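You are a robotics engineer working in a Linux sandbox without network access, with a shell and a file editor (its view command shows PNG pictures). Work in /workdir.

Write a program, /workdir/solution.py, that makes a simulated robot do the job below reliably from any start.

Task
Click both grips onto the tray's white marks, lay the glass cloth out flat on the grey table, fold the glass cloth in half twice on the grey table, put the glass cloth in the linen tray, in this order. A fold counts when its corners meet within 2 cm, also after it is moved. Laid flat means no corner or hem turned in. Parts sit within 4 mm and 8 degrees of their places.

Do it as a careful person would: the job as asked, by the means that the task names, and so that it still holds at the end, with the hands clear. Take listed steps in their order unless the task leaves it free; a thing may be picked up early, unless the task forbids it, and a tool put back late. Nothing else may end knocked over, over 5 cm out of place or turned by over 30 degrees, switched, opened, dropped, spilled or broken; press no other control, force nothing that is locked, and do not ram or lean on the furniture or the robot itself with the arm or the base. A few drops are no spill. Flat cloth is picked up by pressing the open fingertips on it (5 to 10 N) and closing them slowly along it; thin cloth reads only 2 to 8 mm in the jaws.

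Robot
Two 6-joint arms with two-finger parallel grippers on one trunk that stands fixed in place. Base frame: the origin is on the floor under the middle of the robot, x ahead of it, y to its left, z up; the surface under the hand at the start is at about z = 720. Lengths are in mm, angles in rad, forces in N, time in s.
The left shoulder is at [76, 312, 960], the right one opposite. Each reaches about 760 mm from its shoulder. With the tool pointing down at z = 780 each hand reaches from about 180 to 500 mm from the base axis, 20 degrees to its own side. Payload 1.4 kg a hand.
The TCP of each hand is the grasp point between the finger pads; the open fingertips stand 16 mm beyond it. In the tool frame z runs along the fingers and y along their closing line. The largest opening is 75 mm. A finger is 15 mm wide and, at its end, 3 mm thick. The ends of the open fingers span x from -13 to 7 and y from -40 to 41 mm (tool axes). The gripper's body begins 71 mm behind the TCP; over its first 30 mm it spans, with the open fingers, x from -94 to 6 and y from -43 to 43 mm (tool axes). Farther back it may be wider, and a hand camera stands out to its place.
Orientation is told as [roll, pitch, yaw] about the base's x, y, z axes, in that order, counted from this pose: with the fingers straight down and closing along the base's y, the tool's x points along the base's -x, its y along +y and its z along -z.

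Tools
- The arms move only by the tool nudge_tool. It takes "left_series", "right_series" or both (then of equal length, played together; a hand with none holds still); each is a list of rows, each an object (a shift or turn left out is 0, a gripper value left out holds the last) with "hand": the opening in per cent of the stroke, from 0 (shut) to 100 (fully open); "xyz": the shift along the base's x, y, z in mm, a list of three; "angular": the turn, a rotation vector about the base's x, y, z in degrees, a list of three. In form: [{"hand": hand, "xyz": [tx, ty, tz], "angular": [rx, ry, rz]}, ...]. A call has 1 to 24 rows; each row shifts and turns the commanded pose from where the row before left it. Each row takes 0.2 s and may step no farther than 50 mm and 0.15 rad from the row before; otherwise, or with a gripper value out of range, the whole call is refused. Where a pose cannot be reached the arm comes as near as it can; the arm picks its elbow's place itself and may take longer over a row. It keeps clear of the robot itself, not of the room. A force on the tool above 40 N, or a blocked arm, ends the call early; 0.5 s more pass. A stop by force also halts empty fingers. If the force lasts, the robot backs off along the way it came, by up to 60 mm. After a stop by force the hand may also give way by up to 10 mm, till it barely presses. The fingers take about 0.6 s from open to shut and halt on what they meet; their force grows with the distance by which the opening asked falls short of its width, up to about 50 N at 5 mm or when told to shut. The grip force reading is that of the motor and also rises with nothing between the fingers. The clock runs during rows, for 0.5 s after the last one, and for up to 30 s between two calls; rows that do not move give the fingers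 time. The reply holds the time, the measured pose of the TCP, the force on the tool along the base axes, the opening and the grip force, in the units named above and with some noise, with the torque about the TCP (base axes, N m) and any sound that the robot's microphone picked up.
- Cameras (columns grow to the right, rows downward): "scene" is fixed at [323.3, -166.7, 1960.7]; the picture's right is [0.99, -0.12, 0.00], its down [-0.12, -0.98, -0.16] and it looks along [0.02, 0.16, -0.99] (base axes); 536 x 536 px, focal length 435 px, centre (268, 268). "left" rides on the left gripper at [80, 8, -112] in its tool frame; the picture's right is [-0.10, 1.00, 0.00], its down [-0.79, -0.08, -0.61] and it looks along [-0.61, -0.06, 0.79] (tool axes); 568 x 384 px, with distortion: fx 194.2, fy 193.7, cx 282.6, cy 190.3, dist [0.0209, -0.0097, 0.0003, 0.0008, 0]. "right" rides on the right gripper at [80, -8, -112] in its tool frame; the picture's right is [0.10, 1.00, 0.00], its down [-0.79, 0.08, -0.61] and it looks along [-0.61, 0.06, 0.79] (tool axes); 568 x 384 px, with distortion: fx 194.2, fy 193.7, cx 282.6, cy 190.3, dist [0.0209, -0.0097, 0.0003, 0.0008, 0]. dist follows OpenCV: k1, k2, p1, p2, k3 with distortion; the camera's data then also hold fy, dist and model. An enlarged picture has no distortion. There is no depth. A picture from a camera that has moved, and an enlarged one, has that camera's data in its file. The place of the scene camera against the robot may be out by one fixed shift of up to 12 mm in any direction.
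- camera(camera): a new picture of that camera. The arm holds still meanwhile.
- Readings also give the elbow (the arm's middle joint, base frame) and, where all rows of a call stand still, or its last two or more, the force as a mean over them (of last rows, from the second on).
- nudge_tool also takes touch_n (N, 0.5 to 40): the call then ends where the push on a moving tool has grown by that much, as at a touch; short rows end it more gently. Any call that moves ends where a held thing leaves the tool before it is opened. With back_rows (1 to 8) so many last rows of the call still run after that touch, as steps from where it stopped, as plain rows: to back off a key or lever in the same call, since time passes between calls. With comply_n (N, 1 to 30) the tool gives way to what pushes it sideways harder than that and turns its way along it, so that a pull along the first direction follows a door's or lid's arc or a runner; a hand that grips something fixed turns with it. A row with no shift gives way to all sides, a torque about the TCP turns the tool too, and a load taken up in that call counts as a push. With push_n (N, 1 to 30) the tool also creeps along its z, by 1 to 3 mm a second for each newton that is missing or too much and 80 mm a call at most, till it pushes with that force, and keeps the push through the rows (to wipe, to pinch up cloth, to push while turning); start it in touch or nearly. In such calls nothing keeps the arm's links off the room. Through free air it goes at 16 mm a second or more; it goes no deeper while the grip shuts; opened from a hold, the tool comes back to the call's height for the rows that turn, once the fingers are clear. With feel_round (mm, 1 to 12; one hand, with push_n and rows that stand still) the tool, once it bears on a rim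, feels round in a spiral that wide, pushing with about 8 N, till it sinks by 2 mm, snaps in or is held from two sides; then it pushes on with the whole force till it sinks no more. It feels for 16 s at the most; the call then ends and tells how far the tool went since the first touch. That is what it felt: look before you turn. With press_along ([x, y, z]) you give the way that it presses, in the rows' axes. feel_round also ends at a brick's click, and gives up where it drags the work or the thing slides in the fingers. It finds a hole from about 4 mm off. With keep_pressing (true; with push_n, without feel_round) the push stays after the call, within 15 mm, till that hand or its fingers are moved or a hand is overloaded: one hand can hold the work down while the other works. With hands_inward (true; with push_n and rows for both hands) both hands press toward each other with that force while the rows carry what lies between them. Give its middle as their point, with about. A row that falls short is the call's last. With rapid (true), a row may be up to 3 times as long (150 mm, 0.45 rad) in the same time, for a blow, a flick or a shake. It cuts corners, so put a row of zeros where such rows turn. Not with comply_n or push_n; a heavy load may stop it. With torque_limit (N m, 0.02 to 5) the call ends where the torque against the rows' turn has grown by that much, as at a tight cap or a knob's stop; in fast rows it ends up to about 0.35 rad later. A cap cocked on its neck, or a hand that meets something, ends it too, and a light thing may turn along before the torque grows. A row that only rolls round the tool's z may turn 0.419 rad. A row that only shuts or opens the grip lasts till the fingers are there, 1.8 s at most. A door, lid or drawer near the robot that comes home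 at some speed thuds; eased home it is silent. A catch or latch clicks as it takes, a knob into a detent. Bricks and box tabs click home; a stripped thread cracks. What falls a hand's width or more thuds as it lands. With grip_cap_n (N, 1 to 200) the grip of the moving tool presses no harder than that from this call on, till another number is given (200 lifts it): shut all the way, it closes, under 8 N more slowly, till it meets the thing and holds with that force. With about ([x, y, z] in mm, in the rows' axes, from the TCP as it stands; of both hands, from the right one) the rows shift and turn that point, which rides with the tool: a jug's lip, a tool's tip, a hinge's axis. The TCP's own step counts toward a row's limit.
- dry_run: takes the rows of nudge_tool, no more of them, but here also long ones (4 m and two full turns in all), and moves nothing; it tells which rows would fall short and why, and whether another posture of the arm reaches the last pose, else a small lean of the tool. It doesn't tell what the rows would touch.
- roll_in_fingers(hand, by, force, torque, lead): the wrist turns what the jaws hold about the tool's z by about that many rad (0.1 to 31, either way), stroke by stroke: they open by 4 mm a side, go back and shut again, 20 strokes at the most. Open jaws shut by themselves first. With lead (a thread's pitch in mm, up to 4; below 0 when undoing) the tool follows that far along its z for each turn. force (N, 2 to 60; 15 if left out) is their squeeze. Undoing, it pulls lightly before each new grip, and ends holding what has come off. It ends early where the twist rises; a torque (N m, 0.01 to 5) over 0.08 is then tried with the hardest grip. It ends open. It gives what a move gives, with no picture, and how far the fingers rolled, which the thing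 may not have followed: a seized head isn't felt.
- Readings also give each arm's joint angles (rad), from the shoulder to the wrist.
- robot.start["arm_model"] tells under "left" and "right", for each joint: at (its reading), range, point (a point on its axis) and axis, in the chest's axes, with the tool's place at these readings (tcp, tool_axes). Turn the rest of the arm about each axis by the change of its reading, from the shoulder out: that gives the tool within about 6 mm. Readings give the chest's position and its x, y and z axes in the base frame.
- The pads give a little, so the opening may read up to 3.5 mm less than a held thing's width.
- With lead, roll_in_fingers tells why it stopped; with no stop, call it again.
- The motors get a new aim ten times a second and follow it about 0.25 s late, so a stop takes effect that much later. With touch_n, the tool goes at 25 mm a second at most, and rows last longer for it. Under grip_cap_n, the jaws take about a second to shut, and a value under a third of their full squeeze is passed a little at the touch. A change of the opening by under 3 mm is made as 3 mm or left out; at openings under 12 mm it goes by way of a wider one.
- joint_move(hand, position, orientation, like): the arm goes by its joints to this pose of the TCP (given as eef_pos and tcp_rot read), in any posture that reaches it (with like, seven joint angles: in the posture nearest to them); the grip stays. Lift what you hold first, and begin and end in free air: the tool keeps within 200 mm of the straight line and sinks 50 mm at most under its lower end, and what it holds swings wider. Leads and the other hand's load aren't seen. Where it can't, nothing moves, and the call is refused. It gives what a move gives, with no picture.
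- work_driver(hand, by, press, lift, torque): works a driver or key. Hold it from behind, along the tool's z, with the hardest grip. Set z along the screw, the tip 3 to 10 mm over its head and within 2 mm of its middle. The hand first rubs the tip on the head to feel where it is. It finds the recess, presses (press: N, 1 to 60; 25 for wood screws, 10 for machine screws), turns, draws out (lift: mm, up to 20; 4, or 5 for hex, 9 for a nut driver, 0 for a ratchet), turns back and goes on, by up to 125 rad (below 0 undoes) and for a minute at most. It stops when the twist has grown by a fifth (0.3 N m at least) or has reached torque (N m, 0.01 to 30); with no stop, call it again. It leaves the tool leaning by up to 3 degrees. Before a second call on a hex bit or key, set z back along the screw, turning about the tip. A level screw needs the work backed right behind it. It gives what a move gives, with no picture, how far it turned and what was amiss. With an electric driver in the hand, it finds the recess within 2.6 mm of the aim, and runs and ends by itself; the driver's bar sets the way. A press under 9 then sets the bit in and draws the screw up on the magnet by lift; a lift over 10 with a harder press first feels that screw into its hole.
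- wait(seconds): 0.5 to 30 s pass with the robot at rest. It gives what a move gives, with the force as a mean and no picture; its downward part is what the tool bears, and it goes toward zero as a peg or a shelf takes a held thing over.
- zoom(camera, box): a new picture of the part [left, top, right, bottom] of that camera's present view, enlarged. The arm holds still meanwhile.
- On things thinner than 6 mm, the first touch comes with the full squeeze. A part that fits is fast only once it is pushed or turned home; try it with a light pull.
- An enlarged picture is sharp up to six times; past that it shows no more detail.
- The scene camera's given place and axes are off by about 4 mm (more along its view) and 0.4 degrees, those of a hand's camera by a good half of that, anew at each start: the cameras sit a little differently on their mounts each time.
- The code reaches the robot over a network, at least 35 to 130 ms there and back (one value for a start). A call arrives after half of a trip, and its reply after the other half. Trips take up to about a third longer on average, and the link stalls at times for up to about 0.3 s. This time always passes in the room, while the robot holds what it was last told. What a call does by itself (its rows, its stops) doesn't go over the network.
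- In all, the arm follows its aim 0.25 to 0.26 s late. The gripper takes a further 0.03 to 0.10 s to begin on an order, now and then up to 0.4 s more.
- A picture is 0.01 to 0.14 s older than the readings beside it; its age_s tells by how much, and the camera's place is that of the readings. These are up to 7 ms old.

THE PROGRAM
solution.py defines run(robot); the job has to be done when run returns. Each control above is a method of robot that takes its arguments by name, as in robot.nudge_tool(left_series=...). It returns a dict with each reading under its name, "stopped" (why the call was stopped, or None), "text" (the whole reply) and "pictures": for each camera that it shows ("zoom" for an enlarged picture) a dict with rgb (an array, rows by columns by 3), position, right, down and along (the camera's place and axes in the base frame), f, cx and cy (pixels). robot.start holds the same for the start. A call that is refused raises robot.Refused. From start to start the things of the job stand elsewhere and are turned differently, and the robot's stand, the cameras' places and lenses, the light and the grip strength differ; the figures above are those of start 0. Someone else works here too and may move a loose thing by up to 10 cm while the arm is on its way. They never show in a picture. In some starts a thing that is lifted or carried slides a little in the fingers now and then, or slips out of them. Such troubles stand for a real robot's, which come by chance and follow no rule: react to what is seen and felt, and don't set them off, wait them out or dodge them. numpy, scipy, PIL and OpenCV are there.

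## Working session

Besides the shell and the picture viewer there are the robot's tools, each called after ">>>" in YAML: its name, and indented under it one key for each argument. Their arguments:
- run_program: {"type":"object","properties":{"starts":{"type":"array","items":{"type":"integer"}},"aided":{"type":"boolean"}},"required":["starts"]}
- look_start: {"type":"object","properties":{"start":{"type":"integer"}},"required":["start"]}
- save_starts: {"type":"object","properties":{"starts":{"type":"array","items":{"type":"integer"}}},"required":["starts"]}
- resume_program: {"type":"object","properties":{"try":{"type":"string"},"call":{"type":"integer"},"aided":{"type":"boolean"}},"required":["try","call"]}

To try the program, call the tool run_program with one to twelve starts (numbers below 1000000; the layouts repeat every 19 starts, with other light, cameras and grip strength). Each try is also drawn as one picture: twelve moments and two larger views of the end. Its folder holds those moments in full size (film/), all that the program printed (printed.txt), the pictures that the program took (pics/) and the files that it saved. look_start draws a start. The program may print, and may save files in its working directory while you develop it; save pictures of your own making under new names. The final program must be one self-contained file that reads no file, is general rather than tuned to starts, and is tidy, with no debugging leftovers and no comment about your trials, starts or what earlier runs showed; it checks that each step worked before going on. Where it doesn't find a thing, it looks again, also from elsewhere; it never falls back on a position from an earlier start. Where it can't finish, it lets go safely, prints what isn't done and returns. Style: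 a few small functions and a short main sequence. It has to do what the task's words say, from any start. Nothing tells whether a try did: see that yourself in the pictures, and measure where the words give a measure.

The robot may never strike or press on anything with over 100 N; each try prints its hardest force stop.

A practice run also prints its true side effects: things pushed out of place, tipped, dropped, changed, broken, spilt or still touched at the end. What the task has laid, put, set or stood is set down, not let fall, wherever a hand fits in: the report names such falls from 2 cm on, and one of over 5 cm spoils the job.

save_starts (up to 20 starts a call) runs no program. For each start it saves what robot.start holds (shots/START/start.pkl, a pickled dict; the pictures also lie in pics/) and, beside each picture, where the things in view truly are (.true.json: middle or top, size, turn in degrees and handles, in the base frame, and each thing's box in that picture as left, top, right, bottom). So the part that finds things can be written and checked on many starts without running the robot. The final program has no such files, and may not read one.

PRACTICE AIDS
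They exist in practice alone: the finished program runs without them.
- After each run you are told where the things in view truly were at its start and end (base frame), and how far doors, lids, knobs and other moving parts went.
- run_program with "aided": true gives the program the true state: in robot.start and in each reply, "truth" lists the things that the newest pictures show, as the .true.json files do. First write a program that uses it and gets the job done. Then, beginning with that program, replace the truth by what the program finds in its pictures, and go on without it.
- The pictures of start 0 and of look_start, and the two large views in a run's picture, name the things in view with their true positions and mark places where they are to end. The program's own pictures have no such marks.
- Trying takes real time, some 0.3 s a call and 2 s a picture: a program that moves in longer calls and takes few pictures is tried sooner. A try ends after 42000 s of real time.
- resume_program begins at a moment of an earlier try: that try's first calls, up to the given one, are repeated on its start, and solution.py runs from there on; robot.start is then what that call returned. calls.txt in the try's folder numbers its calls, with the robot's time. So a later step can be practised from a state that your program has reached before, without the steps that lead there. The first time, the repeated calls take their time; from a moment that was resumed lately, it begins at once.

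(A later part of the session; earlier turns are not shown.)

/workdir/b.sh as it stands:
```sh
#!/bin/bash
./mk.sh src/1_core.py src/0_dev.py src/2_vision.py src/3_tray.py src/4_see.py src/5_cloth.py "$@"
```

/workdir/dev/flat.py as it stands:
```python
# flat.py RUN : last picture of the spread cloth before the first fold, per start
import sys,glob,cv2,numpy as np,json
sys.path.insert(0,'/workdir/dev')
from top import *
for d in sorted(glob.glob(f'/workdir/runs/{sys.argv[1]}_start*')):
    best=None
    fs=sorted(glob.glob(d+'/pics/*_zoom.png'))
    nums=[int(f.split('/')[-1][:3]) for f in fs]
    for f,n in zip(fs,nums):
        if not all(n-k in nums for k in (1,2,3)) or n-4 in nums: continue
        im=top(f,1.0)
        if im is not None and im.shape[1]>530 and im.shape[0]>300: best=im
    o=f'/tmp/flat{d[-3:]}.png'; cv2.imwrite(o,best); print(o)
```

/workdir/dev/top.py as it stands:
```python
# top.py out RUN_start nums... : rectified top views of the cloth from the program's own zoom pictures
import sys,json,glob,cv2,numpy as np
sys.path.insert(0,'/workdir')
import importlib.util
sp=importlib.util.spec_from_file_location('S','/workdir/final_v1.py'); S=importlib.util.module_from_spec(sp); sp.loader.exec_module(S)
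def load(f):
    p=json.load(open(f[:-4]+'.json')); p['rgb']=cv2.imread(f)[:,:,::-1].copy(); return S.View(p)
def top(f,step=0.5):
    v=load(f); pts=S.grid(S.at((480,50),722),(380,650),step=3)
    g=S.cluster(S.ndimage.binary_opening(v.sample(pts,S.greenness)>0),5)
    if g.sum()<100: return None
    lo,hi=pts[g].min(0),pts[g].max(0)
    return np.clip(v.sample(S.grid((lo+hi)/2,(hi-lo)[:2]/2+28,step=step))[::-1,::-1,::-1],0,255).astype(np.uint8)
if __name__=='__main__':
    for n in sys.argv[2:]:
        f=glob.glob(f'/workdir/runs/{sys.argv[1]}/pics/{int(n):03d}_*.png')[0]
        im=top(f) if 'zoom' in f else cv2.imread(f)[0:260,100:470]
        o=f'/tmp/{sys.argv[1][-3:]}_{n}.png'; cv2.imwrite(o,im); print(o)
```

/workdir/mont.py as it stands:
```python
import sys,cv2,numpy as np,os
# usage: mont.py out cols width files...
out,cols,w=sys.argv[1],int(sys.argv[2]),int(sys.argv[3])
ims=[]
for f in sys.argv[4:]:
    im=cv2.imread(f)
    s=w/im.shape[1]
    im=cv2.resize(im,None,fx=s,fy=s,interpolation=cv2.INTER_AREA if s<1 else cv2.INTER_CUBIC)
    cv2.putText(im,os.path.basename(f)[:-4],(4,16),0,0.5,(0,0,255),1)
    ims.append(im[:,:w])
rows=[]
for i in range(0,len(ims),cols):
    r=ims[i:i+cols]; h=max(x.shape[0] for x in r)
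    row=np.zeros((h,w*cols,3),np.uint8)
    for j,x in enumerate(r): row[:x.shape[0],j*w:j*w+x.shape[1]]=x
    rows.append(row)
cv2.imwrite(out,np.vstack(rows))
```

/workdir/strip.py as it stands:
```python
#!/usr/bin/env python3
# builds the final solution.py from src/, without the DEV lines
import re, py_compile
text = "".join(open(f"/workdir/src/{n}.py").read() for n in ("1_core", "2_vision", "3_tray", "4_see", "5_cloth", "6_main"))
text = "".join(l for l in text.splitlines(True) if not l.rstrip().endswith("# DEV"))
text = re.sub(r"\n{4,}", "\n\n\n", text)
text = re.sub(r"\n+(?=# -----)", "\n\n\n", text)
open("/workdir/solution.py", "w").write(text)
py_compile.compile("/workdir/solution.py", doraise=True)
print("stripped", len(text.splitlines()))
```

```bash
cd /workdir && cat src/0_dev.py src/2_vision.py src/3_tray.py
```

```text
# DEV-BEGIN
import pickle, time, builtins
LOG = open("log.txt", "a", buffering=1) if __name__ != "__main__" else None
def print(*a, **k):
    builtins.print(*a, **k, file=LOG)
def notes(reply):
    extra = [l for l in reply["text"].split("\n") if not l.startswith(("t:", "left_", "right_", "chest", "left joints allow", "right joints allow", "stops so far", "hardest press"))]
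    if extra: print("   note:", reply["t"], [e[:150] for e in extra])

COUNT = [0]
def save(name, image):
    COUNT[0] += 1
    cv2.imwrite(f"d{COUNT[0]:03d}_{name}.png", np.clip(image[:, :, ::-1], 0, 255).astype(np.uint8))

def show_fit(rig, hand, view, points, change, after, fitted, seen, before):
    e = rig.error(hand, rig.joints(hand)); sd = np.sqrt(np.diag(after))
    print(f"   locate#{COUNT[0] + 1}", hand, "chg", change[:3], np.degrees(change[3:]), "err", e[:3], np.degrees(e[3:]), "sd", sd[:3], np.degrees(sd[3:]), "fit", fitted, "/", seen, "chi", round(change @ np.linalg.solve(before, change), 1))
    im = view.image.copy()
    for q in view.pixels(points)[::3]:
        if 0 <= q[0] < im.shape[1] - 1 and 0 <= q[1] < im.shape[0] - 1: im[int(q[1] + 0.5), int(q[0] + 0.5)] = (255, 0, 0)
    save("loc_" + hand, im)

def show(rig, tag, hands=HANDS):
    for h in hands:
        print(f"{tag} t={rig.now['t']} {h}", rig.pose(h).pos, "lag", rig.read(h).pos - rig.aim[h].pos, np.degrees(turn_between(rig.aim[h].rot, rig.read(h).rot)), "F", np.array(rig.now[h + "_contact_force"]), "w", rig.width(h))

RIG = []
def true_things(rig, name):
    rig = rig or (RIG[0] if RIG else None)
    return [x for x in (getattr(rig, "truth", None) or []) if x["name"] == name]

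def true_corners(rig):
    for t in true_things(rig, "glass cloth"):
        c = np.array(t["own_corners"])
        print("   TRUE cloth", c.astype(int).tolist(), t["lies_open"], t["top_z"], "01,12,23,30,02,13:", np.array([norm(c[i] - c[j]) for i, j in ((0, 1), (1, 2), (2, 3), (3, 0), (0, 2), (1, 3))]), {k: v for k, v in t.items() if k not in ("name", "centre", "corners", "own_corners", "top_z", "lies_open")})
        return c

def dump(rig):
    print("STATE", rig.now["t"], repr(dict(state=np.r_[rig.calibration.state, rig.mount["left"], rig.mount["right"]].round(5).tolist())))

def true_grips(rig, tag=""):
    trays = [t for t in true_things(rig, "linen tray") if "centre" in t]
    for g in true_things(rig, "tray grip"):
        if trays and (not tag or g["centre"][2] > 740):
            t = trays[0]; d = np.array(g["centre"]) - t["centre"]
            print("   TRUE grip", tag, "in tray", np.array([d @ heading(t["yaw"] + 90), d @ heading(t["yaw"] + 180)]), g["foot_top_z"], "yaw", wrap(g["yaw"] - t["yaw"], 180), "tilt", g["tilt"], "tray", t["centre"][:2], t["yaw"] + 90)
# DEV-END

# DEV-BEGIN
def restore(rig, state):
    rig.calibration.state = np.array(state[:15]); rig.calibration.spread *= 0.15
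    if len(state) > 15: rig.mount = {"left": np.array(state[15:18]), "right": np.array(state[18:21])}
S17 = [-3e-05, -0.00263, 0.00853, -0.06736, -0.00308, 0.07092, -0.0169, 0.00509, -0.02083, -0.02843, 0.01307, 0.01047, -3.3957, -8.29311, -0.1647]
# DEV-END
# DEV-BEGIN
BOX = [150, 60, 420, 240]
def peek(rig, hands, tag=""):
    for h in hands:
        save("peek", rig.robot.zoom(camera=h, box=BOX)["pictures"]["zoom"]["rgb"])
    if not hands: save("peek", rig.look((450, -100), 420).image)
    for h in list(hands) + ["left"]:
        rig.glance(h); c = true_things(rig, "glass cloth")
        if c: break
    c = np.array(c[0]["own_corners"]) if c else np.zeros((4, 3))
    print("   peek", tag, [rig.pose(h).pos.round().astype(int).tolist() for h in hands], "c0", c[0].astype(int), "0-3", (c[0] - c[3]).astype(int), "1-2", (c[1] - c[2]).astype(int), "0-1", (c[0] - c[1]).astype(int), "3-2", (c[3] - c[2]).astype(int))
# DEV-END
# DEV-BEGIN
def var(rig, bit):
    if not hasattr(rig, "bits"):
        rig.bits = int(abs(rig.scene.centre[0]) * 10) % 4; print("   BITS", rig.bits & 1, rig.bits >> 1)
    return rig.bits >> bit & 1
# DEV-END
# DEV-BEGIN
class Spy:
    def __init__(self, robot, rig): self._r, self._rig = robot, rig
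    def __getattr__(self, name): return getattr(self._r, name)
    def camera(self, **k):
        reply = self._r.camera(**k); self._rig.truth = reply.get("truth"); return reply
# DEV-END

# ---------------------------------------------------------------- pictures

def colour_cast(image):
    """The tint of what should be grey."""
    some = image.reshape(-1, 3)[::5]
    grey = some[(np.ptp(some, axis=1) < 0.22 * some.max(1)) & (some.max(1) > 70)]
    return np.median(grey / grey.mean(1, keepdims=True), axis=0) if len(grey) > 200 else np.ones(3)


class View:
    """A picture, freed of distortion and colour cast, with its camera."""

    def __init__(self, picture, cast=None):
        self.centre = np.array(picture["position"], float)
        self.axes = np.array([picture["right"], picture["down"], picture["along"]], float).T
        self.focal = np.array([picture["f"], picture.get("fy", picture["f"])])
        self.middle = np.array([picture["cx"], picture["cy"]]) - 0.5
        rgb = picture["rgb"]
        if "dist" in picture:
            lens = np.array([[self.focal[0], 0, self.middle[0]], [0, self.focal[1], self.middle[1]], [0, 0, 1]])
            rgb = cv2.undistort(rgb, lens, np.array(picture["dist"], float))
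        image = cv2.GaussianBlur(rgb.astype(np.float32), (0, 0), 0.7)
        self.cast = colour_cast(image) if cast is None else cast
        self.image = (image / self.cast).astype(np.float32)
        self.scored = {None: self.image}

    def moved(self, pivot, change):
        """The same picture with its camera shifted, and turned about a pivot."""
        view, spin = copy.copy(self), turn(change[3:])
        view.centre, view.axes = pivot + change[:3] + spin @ (self.centre - pivot), spin @ self.axes
        return view

    def pixels(self, points):
        local = (np.asarray(points, float) - self.centre) @ self.axes
        return local[..., :2] / np.maximum(local[..., 2:], 1.0) * self.focal + self.middle

    def sample(self, points, score=None):
        """The picture's colours, or a score of them, at a two-dimensional array of points."""
        where = self.pixels(points).astype(np.float32)
        if score not in self.scored:
            self.scored[score] = score(self.image)
        return cv2.remap(self.scored[score], where[..., 0], where[..., 1], cv2.INTER_LINEAR)


def grid(centre, half, degrees=0.0, step=1.0):
    """Level points round a centre, out to half[0] along a bearing and half[1] across it."""
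    along, across = (np.arange(-reach, reach + step / 2, step) for reach in np.broadcast_to(half, 2))
    return centre + along[:, None, None] * heading(degrees) + across[None, :, None] * heading(degrees + 90)


def greenness(image):
    return (image[..., 1] - image[..., 0]) / (image[..., 1] + image[..., 0] + 20) - 0.09


def lightness(image):
    return image.mean(-1)


def saturation(image):
    return (image[..., 1] - image[..., 2]) / (image[..., 1] + image[..., 2] + 20)


def yellow_hue(image):
    red, green, blue = np.moveaxis(image, -1, 0)
    return np.minimum(saturation(image) - 0.07, (0.4 * (green - blue) - np.abs(red - 1.08 * green)) / (green + 20))


def tray_colour(image):
    colours = image[yellow_hue(image) > 0]
    if len(colours) < 500:
        raise Trouble("the tray is not in sight")
    return np.median(colours[colours[:, 1] > 0.75 * np.percentile(colours[:, 1], 95)], axis=0)


def yellowness(image):
    colour = tray_colour(image)
    score = np.minimum(2 * yellow_hue(image), 0.4 * ((image[..., 1] - image[..., 2]) / (colour[1] - colour[2]) - 0.4))
    enclosed = cv2.morphologyEx((score > 0).astype(np.uint8), cv2.MORPH_CLOSE, np.ones((35, 35)))
    shaded = (cv2.erode(enclosed, np.ones((5, 5))) > 0) & (saturation(image) > 0.75 * saturation(colour))
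    return np.where(shaded, np.maximum(score, 0.05), score)


def darkness(image):
    return np.minimum(0.58 - image[..., 1] / tray_colour(image)[1], 0.32 - saturation(image))


def brownness(image):
    red, green, blue = np.moveaxis(image, -1, 0)
    return np.minimum((red - blue) / (red + blue + 20) - 0.07, np.minimum(red - green - 0.45 * (green - blue), 10) / 100)


def biggest(mask):
    labels, count = ndimage.label(mask)
    return labels == 1 + np.argmax(np.bincount(labels.ravel())[1:]) if count else mask


def cluster(mask, reach):
    """The biggest group of a mask's patches that come within twice a reach of each other."""
    return biggest(ndimage.binary_dilation(mask, iterations=reach)) & mask


def rectangle_round(points):
    """The middle, the sides (long one first) and the bearing of the smallest rectangle round level points."""
    centre, size, angle = cv2.minAreaRect(points[:, :2].astype(np.float32))
    return np.array(centre), np.sort(size)[::-1], wrap(angle + 90 * (size[0] < size[1]), 180)


def borders(score):
    """Where a score changes sign: places as (column, row), and unit normals that point uphill."""
    inside = score > 0
    rows, cols = np.nonzero(inside & ~ndimage.binary_erosion(inside, border_value=1))
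    slopes = np.gradient(cv2.GaussianBlur(np.tanh(12 * score), (0, 0), 1.5))
    normals = np.c_[slopes[1][rows, cols], slopes[0][rows, cols]]
    normals /= norm(normals, axis=1, keepdims=True) + 1e-9
    return np.c_[cols, rows] - 0.45 * normals, normals


def clear_of_fingers(view, pose, width, places):
    """Which places of a hand's picture are neither at its margin nor at the gripper."""
    tip = view.pixels(pose.pos + TIP * pose.rot[:, 2])
    across, below = (places - tip).T
    inside = (places > 5).all(1) & (places < np.array(view.image.shape[1::-1]) - 6).all(1)
    return inside & ((below < -8) | (np.abs(across) > 0.72 * width + 20 + 1.05 * below))


def drawn(view, points, tangents):
    """An anticlockwise outline as a view shows it: places and inward normals."""
    places = view.pixels(points)
    along = view.pixels(points + tangents) - places
    return places, np.c_[along[:, 1], -along[:, 0]] / (norm(along, axis=1, keepdims=True) + 1e-9)


def align(places, normals, draw, prior):
    """Fit draw(change) -> (places, normals) to seen borders: the change, its covariance, the number that fit."""
    root = np.linalg.cholesky(prior)
    guess = np.zeros(len(root))
    for gate in (40, 28, 20, 14, 10, 7, 5, 4, 3, 2.5, 2, 2):
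        model, front = draw(root @ guess)
        weight = 2.0 * gate + 4
        far, near = cKDTree(np.c_[model, weight * front]).query(np.c_[places, weight * normals])
        miss = ((places - model[near]) * front[near]).sum(1)
        trust = (far < 1.5 * gate + 4) / (1 + (2.5 * miss / gate) ** 2) ** 2 / (1.0 + gate) ** 2
        slopes = np.array([((draw(root @ guess + 0.01 * way)[0] - model)[near] * front[near]).sum(1) * 100 for way in root.T])
        certainty = (slopes * trust) @ slopes.T + np.eye(len(root))
        guess += np.linalg.solve(certainty, (slopes * trust) @ miss - guess)
    return root @ guess, root @ np.linalg.solve(certainty, root.T), int(((np.abs(miss) < 1.5) & (far < 7)).sum())



# ---------------------------------------------------------------- the tray and its grips

FLOOR, RIM, WALL = TABLE + 5, TABLE + 40, 4.0
GRIP_LENGTH, GRIP_WIDTH, GRIP_HEIGHT = 80.0, 14.0, 22.0
SLOT = 12.0  # how far a grip goes down over the rim
GRASP = 20.0  # from a held grip's foot up to the TCP
CARRY = RIM + GRASP + 16  # a grip clears the rim even where it has slid in the fingers
NEAR, FAR = -1, 1


class Tray(namedtuple("Tray", "centre yaw bare")):
    """The tray's place, and the sides whose white marks are in view."""

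    HALF = np.array([165.0, 125.0])

    def point(self, along, across, z):
        return at(self.centre, z) + along * heading(self.yaw) + across * heading(self.yaw + 90)

    def local(self, places):
        return (places - at(self.centre, 0)) @ np.c_[heading(self.yaw), heading(self.yaw + 90)]

    def mark(self, side):
        return self.point(side * (self.HALF[0] - WALL / 2), 0, RIM)

    def right_edge(self):
        return min(self.point(end * self.HALF[0], -self.HALF[1], 0)[1] for end in (NEAR, FAR))

    def level_under(self, place):
        """The height at which a grip's foot stands there."""
        beyond = (np.abs(self.local(place)) - self.HALF).max()
        return FLOOR if beyond < -8 else TABLE if beyond > 6 else RIM - SLOT + 2

    def outline(self, view):
        """The yellow silhouette: the rim where a wall is seen from within, else the wall's shaded foot, and the marks' ends."""
        radius, points, tangents = 20.0, [], []
        for quarter, signs in enumerate(((1, 1), (-1, 1), (-1, -1), (1, -1))):
            hub, start = self.point(*(self.HALF - radius) * signs, 0), self.yaw + 90 * quarter
            straight = np.arange(0, 2 * (self.HALF[quarter % 2] - radius), 2.0)
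            steps = [(angle, 0.0) for angle in range(0, 90, 6)] + [(90, run) for run in straight]
            points += [hub + radius * heading(start + angle) + run * heading(start + 180) for angle, run in steps]
            tangents += [heading(start + angle + 90) for angle, _ in steps]
        points, tangents = np.array(points), np.array(tangents)
        points[:, 2] = np.where(np.cross(tangents, view.centre - points)[:, 2] > 0, RIM - 1, TABLE + 9)
        yellow = np.abs(self.local(points)[:, 1]) > GRIP_LENGTH / 2 + 6
        pieces = [(points[yellow], tangents[yellow])]
        profile = [(self.HALF[0] - min(run, WALL), RIM - max(run - WALL, 0)) for run in range(14)]
        for side, end in product(self.bare, (-1, 1)):
            over = np.array([self.point(side * along, end * GRIP_LENGTH / 2, z) for along, z in profile])
            pieces.append((over[:-1], -side * end * np.diff(over, axis=0)))
        return [np.vstack(part) for part in zip(*pieces)]


def find_tray(look, bare=()):
    points = grid(at((450, 250), RIM), 400, step=4)
    yellow = ndimage.binary_opening(look(points[100, 100], 400).sample(points, yellowness) > 0)
    centre, size, line = rectangle_round(points[cluster(yellow, 8)])
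    if np.abs(size - 2 * Tray.HALF).max() > 40:
        raise Trouble("the tray is not in sight")
    rough = np.r_[centre, line]
    view = look(centre, 210)

    def tray(change):
        return Tray(rough[:2] + change[:2], rough[2] + change[2], tuple(bare))

    change = align(*borders(yellowness(view.image)), lambda c: drawn(view, *tray(c).outline(view)), np.diag([15.0, 15.0, 5.0]) ** 2)[0]
    print("   tray", tray(change).centre, round(tray(change).yaw, 2), [(t["centre"], t["yaw"] + 90) for t in true_things(None, "linen tray") if "centre" in t])  # DEV
    return tray(change)


def find_grips(view, centre, half):
    """The middles and bearings of dark bars of a grip's size."""
    points = grid(centre, half, step=0.5)
    dark, found = view.sample(points, darkness), []
    for least in (0.14, 0.07, 0.0, -0.07):  # the strictest first, since it leaves out a bar's shadow
        labels, _ = ndimage.label(cv2.morphologyEx((dark > least).astype(np.uint8), cv2.MORPH_OPEN, np.ones((9, 9))))
        for label in np.nonzero(np.bincount(labels.ravel())[1:] > 2500)[0] + 1:
            blob = points[labels == label]
            spreads, axes = np.linalg.eigh(np.cov(blob[:, :2].T))
            width, length = np.sqrt(12 * np.abs(spreads))
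            bar = 11.5 < width < 30 and 70 < length < 95 and len(blob) / 4 > 0.96 * width * length
            if bar and np.percentile(dark[labels == label], 85) > 0.1 and all(norm(blob.mean(0) - other) > 10 for other, _ in found):
                print("      grip", blob.mean(0), round(width, 1), round(length, 1), round(bearing(axes[:, 1]), 1), least, round(len(blob) / 4 / width / length, 2))  # DEV
                found.append((blob.mean(0), bearing(axes[:, 1])))
    return found


def loose_grip(look, tray, side):
    """The loose grip that is nearest to a mark."""
    grips = find_grips(look(tray.centre, 270), at(tray.centre, FLOOR + GRIP_HEIGHT / 2), 260)
    loose = [grip for grip in grips if all(norm(grip[0] - tray.mark(done)) > 45 for done in (NEAR, FAR) if done not in tray.bare)]
    loose = [grip for grip in loose if grip[0][0] > TRUNK + 15]  # the robot's own stand has dark bars too
    if not loose:
        raise Trouble("no loose grip is in sight")
    return min(loose, key=lambda grip: (tray.level_under(grip[0]) == TABLE, norm(grip[0] - tray.mark(side))))


def astride(rig, place, line):
    """The left tool upright at a place, set to close across a line."""
    poses = [Pose(place, facing(wrap(line + 90, 180) - 90 + half)) for half in (0, 180)]
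    poses = [pose for pose in poses if rig.reaches("left", pose) and rig.reaches("left", raised(pose, 30))]
    if not poses:
        raise Trouble("a place on the tray is out of reach")
    return min(poses, key=lambda pose: abs(rig.arms["left"].solve(pose)[0][5]) + 0.2 * norm(turn_between(pose.rot, rig.pose("left").rot)))


def holds(rig, width, spare=1.5):
    return -3.5 < rig.width("left") - width < spare


def grasp(rig, goal, width, spare=1.5):
    """Come down astride a thing of that width and shut the fingers on it."""
    rig.jaws(["left"], width + 28)
    rig.settle({"left": raised(goal, 26)}, within=2)
    rig.settle({"left": goal}, within=2, tries=1)
    rig.jaws(["left"], 0)
    if not holds(rig, width, spare):
        raise Trouble("the fingers did not get hold")


def pick_grip(rig, tray, centre, line):
    """Take a grip by its middle and lift it over the rim's height; gives the pose in which it was taken."""
    foot = tray.level_under(centre)
    goal = astride(rig, at(centre, foot + GRASP), line)
    rig.jaws(["left"], 60)
    for height in (100, 55):
        rig.travel({"left": raised(goal, height)})
        view = rig.locate("left", tray.outline, yellowness)
    seen = [grip for grip in find_grips(view, at(centre, foot + GRIP_HEIGHT / 2), 70) if norm((grip[0] - centre)[:2]) < 20]
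    if not seen:
        raise Trouble("the grip is no longer there")
    centre, line = seen[0]
    goal = Pose(at(centre, foot + GRASP), turn(np.radians(wrap(line - bearing(goal.rot[:, 0]), 180)) * UP) @ goal.rot)
    grasp(rig, goal, GRIP_WIDTH)
    rig.move({"left": Pose(at(centre, CARRY), goal.rot)}, step=20)
    return goal


def held_middle(view, pose):
    """How far the middle of the held grip lies from the TCP, judged by its sides and its end under the camera."""
    line = bearing(-pose.rot[:, 0])
    top = grid(pose.pos - 27 * heading(line) + (GRIP_HEIGHT - GRASP - 1) * UP, (6, 16), line, 0.25)
    for least in (0.0, 0.07, 0.14, 0.2):  # ever stricter, till shadows are left out
        dark = biggest(view.sample(top, darkness) > least)
        if dark.mean() * 32 < GRIP_WIDTH + 1:
            break
    if abs(dark.mean() * 32 - GRIP_WIDTH) > 4:
        raise Trouble("the grip does not lie straight in the fingers")
    across = (top[dark].mean(0) - pose.pos) @ heading(line + 90)
    foot = grid(pose.pos - 40 * heading(line) + across * heading(line + 90) - GRASP * UP, (25, 16), line, 0.25)
    ends = np.where(biggest(view.sample(foot, darkness) > least), (foot - pose.pos) @ heading(line), 0.0).min(0)
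    along = np.sort(ends)[12] + GRIP_LENGTH / 2
    print("      held", round(along, 1), round(across, 1), "width", round(dark.mean() * 32, 1), least)  # DEV
    return along * heading(line) + across * heading(line + 90)


def mark_middle(view, tray, side, line):
    """The middle of a white mark, judged by its end under the camera."""
    colours = view.sample(grid(tray.mark(side) - GRIP_LENGTH / 2 * heading(line) - UP, (15, 0.5), line, 0.25)).mean(1)
    whiteness = colours[:, 2] / (colours[:, 1] + 1)
    bare, white = np.median(whiteness[:12]), np.median(whiteness[-12:])
    print("      mark", round(15 - 30 * np.mean(whiteness > (bare + white) / 2), 1), round(bare, 2), round(white, 2))  # DEV
    if white - bare < 0.15:
        raise Trouble("the white mark is not in sight")
    return tray.mark(side) + (15 - 30 * np.mean(whiteness > (bare + white) / 2)) * heading(line)


def line_up(rig, tray, side):
    """Bring the held grip over a mark; gives the pose in which it would sit home."""
    over = astride(rig, at(tray.mark(side), CARRY), tray.yaw + 90)
    rig.travel({"left": Pose(over.pos - 45 * side * heading(tray.yaw), over.rot)})
    view, along = rig.locate("left", tray.outline, yellowness), -over.rot[:, 0]
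    seat = mark_middle(view, tray, side, bearing(along)) - held_middle(view, rig.pose("left")) + (GRASP - SLOT) * UP
    rig.settle({"left": Pose(at(seat, CARRY - 2), over.rot)}, within=2.5)
    before = rig.pose("left").pos
    rig.locate("left", tray._replace(bare=[other for other in tray.bare if other != side]).outline, yellowness)
    return Pose(seat + along * (along @ (rig.pose("left").pos - before)), over.rot)


def slot_on(rig, seat):
    """Lower the held grip over the rim; where it lands on the rim's top, try a little to each side."""
    for offset in (0, 1.4, -1.4, 2.8, -2.8):
        goal = Pose(seat.pos + offset * seat.rot[:, 1], seat.rot)
        rig.settle({"left": raised(goal, SLOT + 4)}, within=0.8)
        rig.glance("left"); true_grips(rig, "over")  # DEV
        for force in (2, 9):
            rig.press({"left": raised(goal, 5)}, force)
            print(f"      in {offset} {force}", rig.pose('left').pos - goal.pos)  # DEV
            if rig.pose("left").pos[2] < seat.pos[2] + 0.6 * SLOT:
                return goal
    raise Trouble("the grip would not go over the rim")


def press_home(rig, seat):
    """Slot the held grip on and press till it snaps, which it does only right on its mark."""
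    clicks = rig.clicks
    for offset in (-0.5, -3, 2, -5.5, 4.5):
        goal = slot_on(rig, Pose(seat.pos + offset * seat.rot[:, 0], seat.rot))
        for force in (9, 16, 22, 27, 2):
            with suppress(Trouble):
                rig.press({"left": goal}, force)
            print(f"      press {offset} {force}", rig.pose('left').pos - goal.pos, rig.now["left_contact_force"][2])  # DEV
            if rig.clicks > clicks:
                return
        rig.move({"left": raised(goal, SLOT + 4)}, step=10)
    raise Trouble("the grip did not snap on")


def fit_grip(rig, tray, side):
    """Take a loose grip and click it on; one that will not go on is stood back where it was."""
    taken = pick_grip(rig, tray, *search(rig, loose_grip, tray, side))
    try:
        press_home(rig, line_up(rig, tray, side))
    except Trouble:
        if holds(rig, GRIP_WIDTH):
            rig.travel({"left": Pose(at(rig.pose("left").pos, CARRY + 10), facing(bearing(-rig.pose("left").rot[:, 0])))})
            rig.travel({"left": Pose(at(taken.pos, CARRY + 10), taken.rot)})
            rig.move({"left": taken}, step=15)
        raise


def slide_tray(rig, tray, target):
    """Slide the tray by its left wall till it stands like another one, or as much of the way as the reach allows."""
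    for share, along, lean in product((1.0, 0.6, 0.3), (-80, -50, -110, 0, 60), (10, 15, 20, 5, 25, 0, 30)):
        stop = Tray(tray.centre + share * (target.centre - tray.centre), tray.yaw + share * (target.yaw - tray.yaw), ())
        start, goal = (Pose(each.point(along, Tray.HALF[1] - WALL / 2, RIM + 4), facing(each.yaw, lean)) for each in (tray, stop))
        if all(rig.reaches("left", raised(pose, height)) for pose in (start, goal) for height in (0, 60)):
            break
    else:
        raise Trouble("the tray is out of reach")
    rig.jaws(["left"], 34)
    rig.travel({"left": raised(start, 60)})
    rig.locate("left", tray.outline, yellowness)
    grasp(rig, start, WALL, spare=8)  # the cloth may lie against the wall
    rig.move({"left": raised(start, 11)})  # else the wrist, as it gives, wedges the tray against the table
    show(rig, "   lifted", ["left"])  # DEV
    rig.settle({"left": raised(goal, 8)}, within=4, tries=2)
    show(rig, f"   slid {start.pos} -> {goal.pos}", ["left"])  # DEV
    rig.move({"left": raised(goal, -3)})
    show(rig, "   set", ["left"])  # DEV


def bring_tray(rig, target, within=12):
    """Slide the tray till the camera shows it at a place."""
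    for _ in range(5):
        try:
            tray = search(rig, find_tray)
            if norm(tray.centre - target.centre) < within and abs(tray.yaw - target.yaw) < within / 3:
                return tray
            slide_tray(rig, tray, target)
        except Trouble as trouble:
            print(f"Looking again: {trouble}.")
        let_go(rig, ["left"])
    raise Trouble("the tray would not slide")


def shift_needed(rig, tray, side, margin):
    """How far ahead the tray has to go for a mark to be within reach by a margin."""
    for shift in range(0, 200, 5):
        with suppress(Trouble):
            astride(rig, at(tray.mark(side), CARRY) + side * (margin - shift) * heading(0), tray.yaw + 90)
            return -side * shift
    raise Trouble("the tray is out of reach")


def fit_grips(rig):
    """Click on the near grip and then the far one, sliding the tray so that each mark is within reach."""
    bare = [NEAR, FAR]
    for _ in range(14):
        try:
            tray = search(rig, find_tray, bare)
            true_grips(rig)  # DEV
            if not bare:
                return
            if shift_needed(rig, tray, bare[0], 12):
                slide_tray(rig, tray, tray._replace(centre=tray.centre + (shift_needed(rig, tray, bare[0], 25), 0)))
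            else:
                fit_grip(rig, tray, bare[0])
                bare.pop(0)
        except Trouble as trouble:
            print(f"Looking again: {trouble}.")
        let_go(rig, ["left"])
    raise Trouble("the grips would not go on")
```

```bash
cd /workdir && cat src/6_main.py dev/v7.py dev/v8.py; diff <(./strip.py >/dev/null; cat solution.py) final_v4.py; cp final_v4.py solution.py
```

```text
# ---------------------------------------------------------------- the job

UNFOLDED, FOLDED_ONCE, FOLDED_TWICE, SMOOTHED = range(4)
STUCK = ("it does not lie flat", "the first fold failed", "the second fold failed", "it is folded, but still on the table")


def make_room(rig):
    """Slide the tray away along the table's left edge; gives that edge's y."""
    tray = search(rig, find_tray)
    edge = search(rig, left_edge, tray)
    print("   edges", edge, [(t["top"][0] - 390, t["top"][1] + 475) for t in true_things(rig, "grey table")])  # DEV
    sight_tray(rig, tray)
    bring_tray(rig, Tray(np.array([LANE + 276, min(edge - 132, 372)]), 0.0, ()))
    return edge


def fold_and_stow(rig):
    """Look at the cloth and take the step that its shape calls for, till it lies folded in the tray."""
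    make_room = (lambda rig: rig.resumed[0]) if hasattr(rig, "resumed") else globals()["make_room"]  # DEV
    edge, stage, unrolled = make_room(rig), UNFOLDED, 0
    stage = rig.resumed[1] if hasattr(rig, "resumed") else 0  # DEV
    for count in range(18):
        try:
            tray, cloth = search(rig, find_tray), search(rig, Cloth)
            dump(rig)  # DEV
            middle = min(-45, tray.right_edge() - 290)
            print("   box", cloth.centre, cloth.size, round(cloth.line, 1), "folds", stage, "edge", edge)  # DEV
            if stage >= FOLDED_TWICE: print("   rolled", rolled_back(cloth))  # DEV
            if tray.level_under(cloth.centre) == FLOOR:
                break
            if stage == SMOOTHED and cloth.measures(PACKET, 60):
                stow_further(rig, cloth, tray, edge)
            elif stage == FOLDED_TWICE and cloth.measures(PACKET, 30):
                if rolled_back(cloth) > 48 and unrolled < 4:
                    unrolled += 1
                    print("STEP unroll")  # DEV
                    unroll(rig, cloth)
                else:
                    stage = SMOOTHED
                    print("STEP uncurl")  # DEV
                    uncurl(rig, cloth)
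            elif stage != UNFOLDED and cloth.measures(STRIP, 18):
                stage = FOLDED_TWICE
                print("STEP fold2")  # DEV
                second_fold(rig, cloth, tray)
            elif ends := flat_ends(rig, cloth, pleat=12 if count < 5 else 22):
                stage = FOLDED_ONCE
                print("STEP fold1")  # DEV
                first_fold(rig, cloth, ends, middle)
            else:
                stage = UNFOLDED
                print("STEP spread")  # DEV
                if count > 9: raise Exception("DEV stop")  # DEV
                spread_further(rig, middle)
        except Trouble as trouble:
            print(f"Looking again: {trouble}.")
            set_down(rig)
    else:
        raise Trouble(STUCK[stage])
    if not cloth.measures(PACKET, 24):
        raise Trouble("it is in the tray, but its folds have slipped")


def attempt(rig, what, step, *args):
    """Give what a step gives, or True; where it fails, let go and say what is not done."""
    try:
        return step(rig, *args) or True
    except Exception as trouble:
        print(f"Not done: {what} ({trouble}).")
        import traceback; builtins.print("FAILED", what, traceback.format_exc()[-600:])  # DEV
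        with suppress(Trouble):
            set_down(rig)
        return False


def run(robot):
    rig = Rig(robot)
    with suppress(Trouble):
        park(rig)
    if home := attempt(rig, "any part of the job", search, find_tray):
        if attempt(rig, "clicking on both grips, and all work on the cloth", fit_grips):
            attempt(rig, "folding the cloth and putting it in the tray", fold_and_stow)
        print("STEP home")  # DEV
        attempt(rig, "putting the tray back in its place", bring_tray, home, 18)
        Cloth(rig.look)  # DEV

class Loud:
    def __init__(self, robot, rig): self._r, self._rig = robot, rig
    def __getattr__(self, name): return getattr(self._r, name)
    def nudge_tool(self, **k):
        r = self._r.nudge_tool(**k)
        print("        call", r["t"], "aim", self._rig.aim["left"].pos, "read", np.array(r["left_eef_pos"]), "F", np.array(r["left_contact_force"]), "w", r["left_grip_width"], "j", r["left_joint angles"])
        return r

def run(robot):
    np.set_printoptions(precision=1, suppress=True, linewidth=200)
    rig = Rig(robot)
    rig.robot = Loud(rig.robot, rig)
    park(rig)
    search(rig, find_tray)
    fit_grips(rig)

def topple(rig, tray, side, sign, place, degrees=None):
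    taken = pick_grip(rig, tray, *search(rig, loose_grip, tray, side))
    rot = taken.rot if degrees is None else facing(degrees)
    way = unit(rot[:, 1] * np.sign(rot[0, 1] + 0.01 * rot[1, 1])) * sign
    rig.travel({"left": Pose(at(place, CARRY + 20), rot)})
    rot = tilted(rot, way, 42)
    rig.move({"left": [Pose(at(place, CARRY + 20), rot), Pose(at(place, tray.level_under(at(place, 0)) + 25), rot)]}, step=15)
    rig.jaws(["left"], 34)
    rig.move({"left": Pose(at(place, FLOOR + 30) - 60 * rot[:, 2], rot)}, step=15)
    park(rig, ["left"])

def run(robot):
    np.set_printoptions(precision=1, suppress=True, linewidth=200)
    rig = Rig(robot)
    park(rig)
    tray = search(rig, find_tray, [NEAR, FAR])
    topple(rig, tray, NEAR, 1, tray.point(-75, 10, 0))
    topple(rig, tray, FAR, -1, tray.point(45, -10, 0))
    tray = search(rig, find_tray, [NEAR, FAR])
    true_grips(rig)
    rig.jaws(["left"], 60)
    for side in (NEAR, FAR):
        centre, line = search(rig, loose_grip, tray, side)
        goal = astride(rig, at(centre, FLOOR + GRASP), line)
        for off, h in ((0, 100), (0, 55), (70, 45), (-70, 45), (0, 55), (0, 10)):
            with suppress(Trouble):
                rig.travel({"left": Pose(goal.pos + off * goal.rot[:, 1] + h * UP, goal.rot)})
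                view = rig.locate("left", tray.outline, yellowness)
                print("view", side, off, h, goal.rot[:, 1], find_grips(view, at(centre, FLOOR + 11), 70))
                x, y = view.pixels(centre).astype(int).tolist()
                x, y = int(np.clip(x, 85, 483)), int(np.clip(y, 60, 320))
                save("z", robot.zoom(camera="left", box=[x - 85, y - 60, x + 85, y + 55])["pictures"]["zoom"]["rgb"])
        park(rig, ["left"])
73,77d72
< def tilted(rot, way, degrees):
<     """A tool's orientation with the wrist tipped along a level way."""
<     return turn(np.radians(degrees) * np.cross(UP, way)) @ rot
< 
< 
529c524
< CARRY = RIM + GRASP + 16  # a grip clears the rim even where it has slid in the fingers
---
> CARRY = RIM + GRASP + 9
641c636
<     """Take a grip by its middle and lift it over the rim's height; gives the pose in which it was taken."""
---
>     """Take a grip by its middle and lift it just over the rim's height."""
655d649
<     return goal
691c685
<     rig.settle({"left": Pose(at(seat, CARRY - 2), over.rot)}, within=2.5)
---
>     rig.settle({"left": Pose(seat + (SLOT + 7) * UP, over.rot)}, within=2.5)
714c708
<         for force in (9, 16, 22, 27, 2):
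---
>         for force in (9, 16, 22, 27):
724,725c718,719
<     """Take a loose grip and click it on; one that will not go on is stood back where it was."""
<     taken = pick_grip(rig, tray, *search(rig, loose_grip, tray, side))
---
>     """Take a loose grip and click it on; one that will not go on is stood back in the tray."""
>     pick_grip(rig, tray, *search(rig, loose_grip, tray, side))
730,732c724,726
<             rig.travel({"left": Pose(at(rig.pose("left").pos, CARRY + 10), facing(bearing(-rig.pose("left").rot[:, 0])))})
<             rig.travel({"left": Pose(at(taken.pos, CARRY + 10), taken.rot)})
<             rig.move({"left": taken}, step=15)
---
>             rot = facing(bearing(-rig.pose("left").rot[:, 0]))
>             rig.travel({"left": Pose(at(rig.pose("left").pos, CARRY + 15), rot)})
>             rig.move({"left": [Pose(tray.point(0, 0, z), rot) for z in (CARRY + 15, FLOOR + GRASP)]}, step=15)
932a927,931
> 
> 
> def tilted(rot, way, degrees):
>     """A tool's orientation with the wrist tipped along a level way."""
>     return turn(np.radians(degrees) * np.cross(UP, way)) @ rot
```

```bash
cd /workdir && python3 mont.py m.png 4 420 $(python3 dev/flat.py 210) && ./b.sh dev/v7.py
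```

```text
built
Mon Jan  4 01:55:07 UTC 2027Traceback (most recent call last):
  File "/workdir/dev/flat.py", line 13, in <module>
    o=f'/tmp/flat{d[-3:]}.png'; cv2.imwrite(o,best); print(o)
                                ~~~~~~~~~~~^^^^^^^^
cv2.error: OpenCV(4.12.0) /io/opencv/modules/imgcodecs/src/loadsave.cpp:1146: error: (-215:Assertion failed) !_img.empty() in function 'imwrite'
```

View /workdir/m.png

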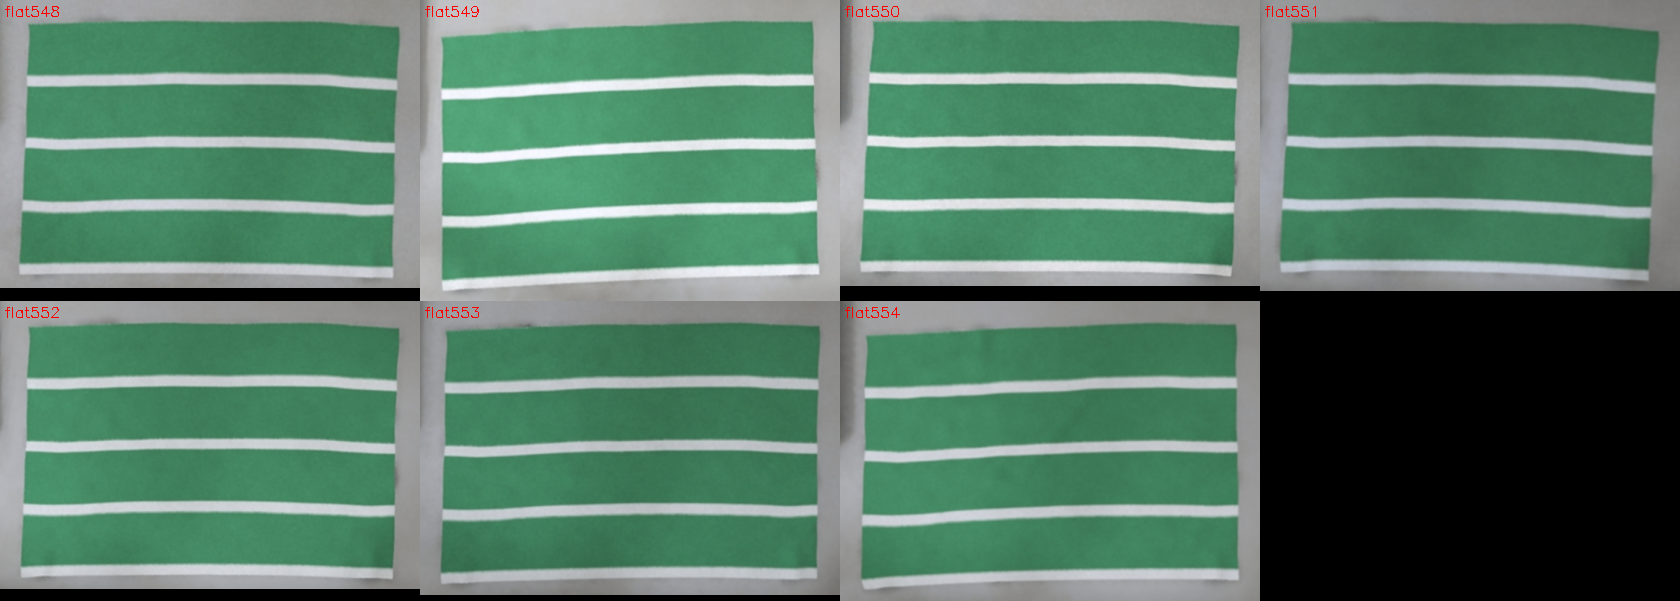

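```bash
cd /workdir && cat dev/flat.py && sed -i "s|^    o=f'/tmp/flat|    if best is None: continue\n    o=f'/tmp/flat|" dev/flat.py && python3 mont.py m.png 4 420 $(python3 dev/flat.py 210 | tail -4)
```

```text
# flat.py RUN : last picture of the spread cloth before the first fold, per start
import sys,glob,cv2,numpy as np,json
sys.path.insert(0,'/workdir/dev')
from top import *
for d in sorted(glob.glob(f'/workdir/runs/{sys.argv[1]}_start*')):
    best=None
    fs=sorted(glob.glob(d+'/pics/*_zoom.png'))
    nums=[int(f.split('/')[-1][:3]) for f in fs]
    for f,n in zip(fs,nums):
        if not all(n-k in nums for k in (1,2,3)) or n-4 in nums: continue
        im=top(f,1.0)
        if im is not None and im.shape[1]>530 and im.shape[0]>300: best=im
    o=f'/tmp/flat{d[-3:]}.png'; cv2.imwrite(o,best); print(o)
```

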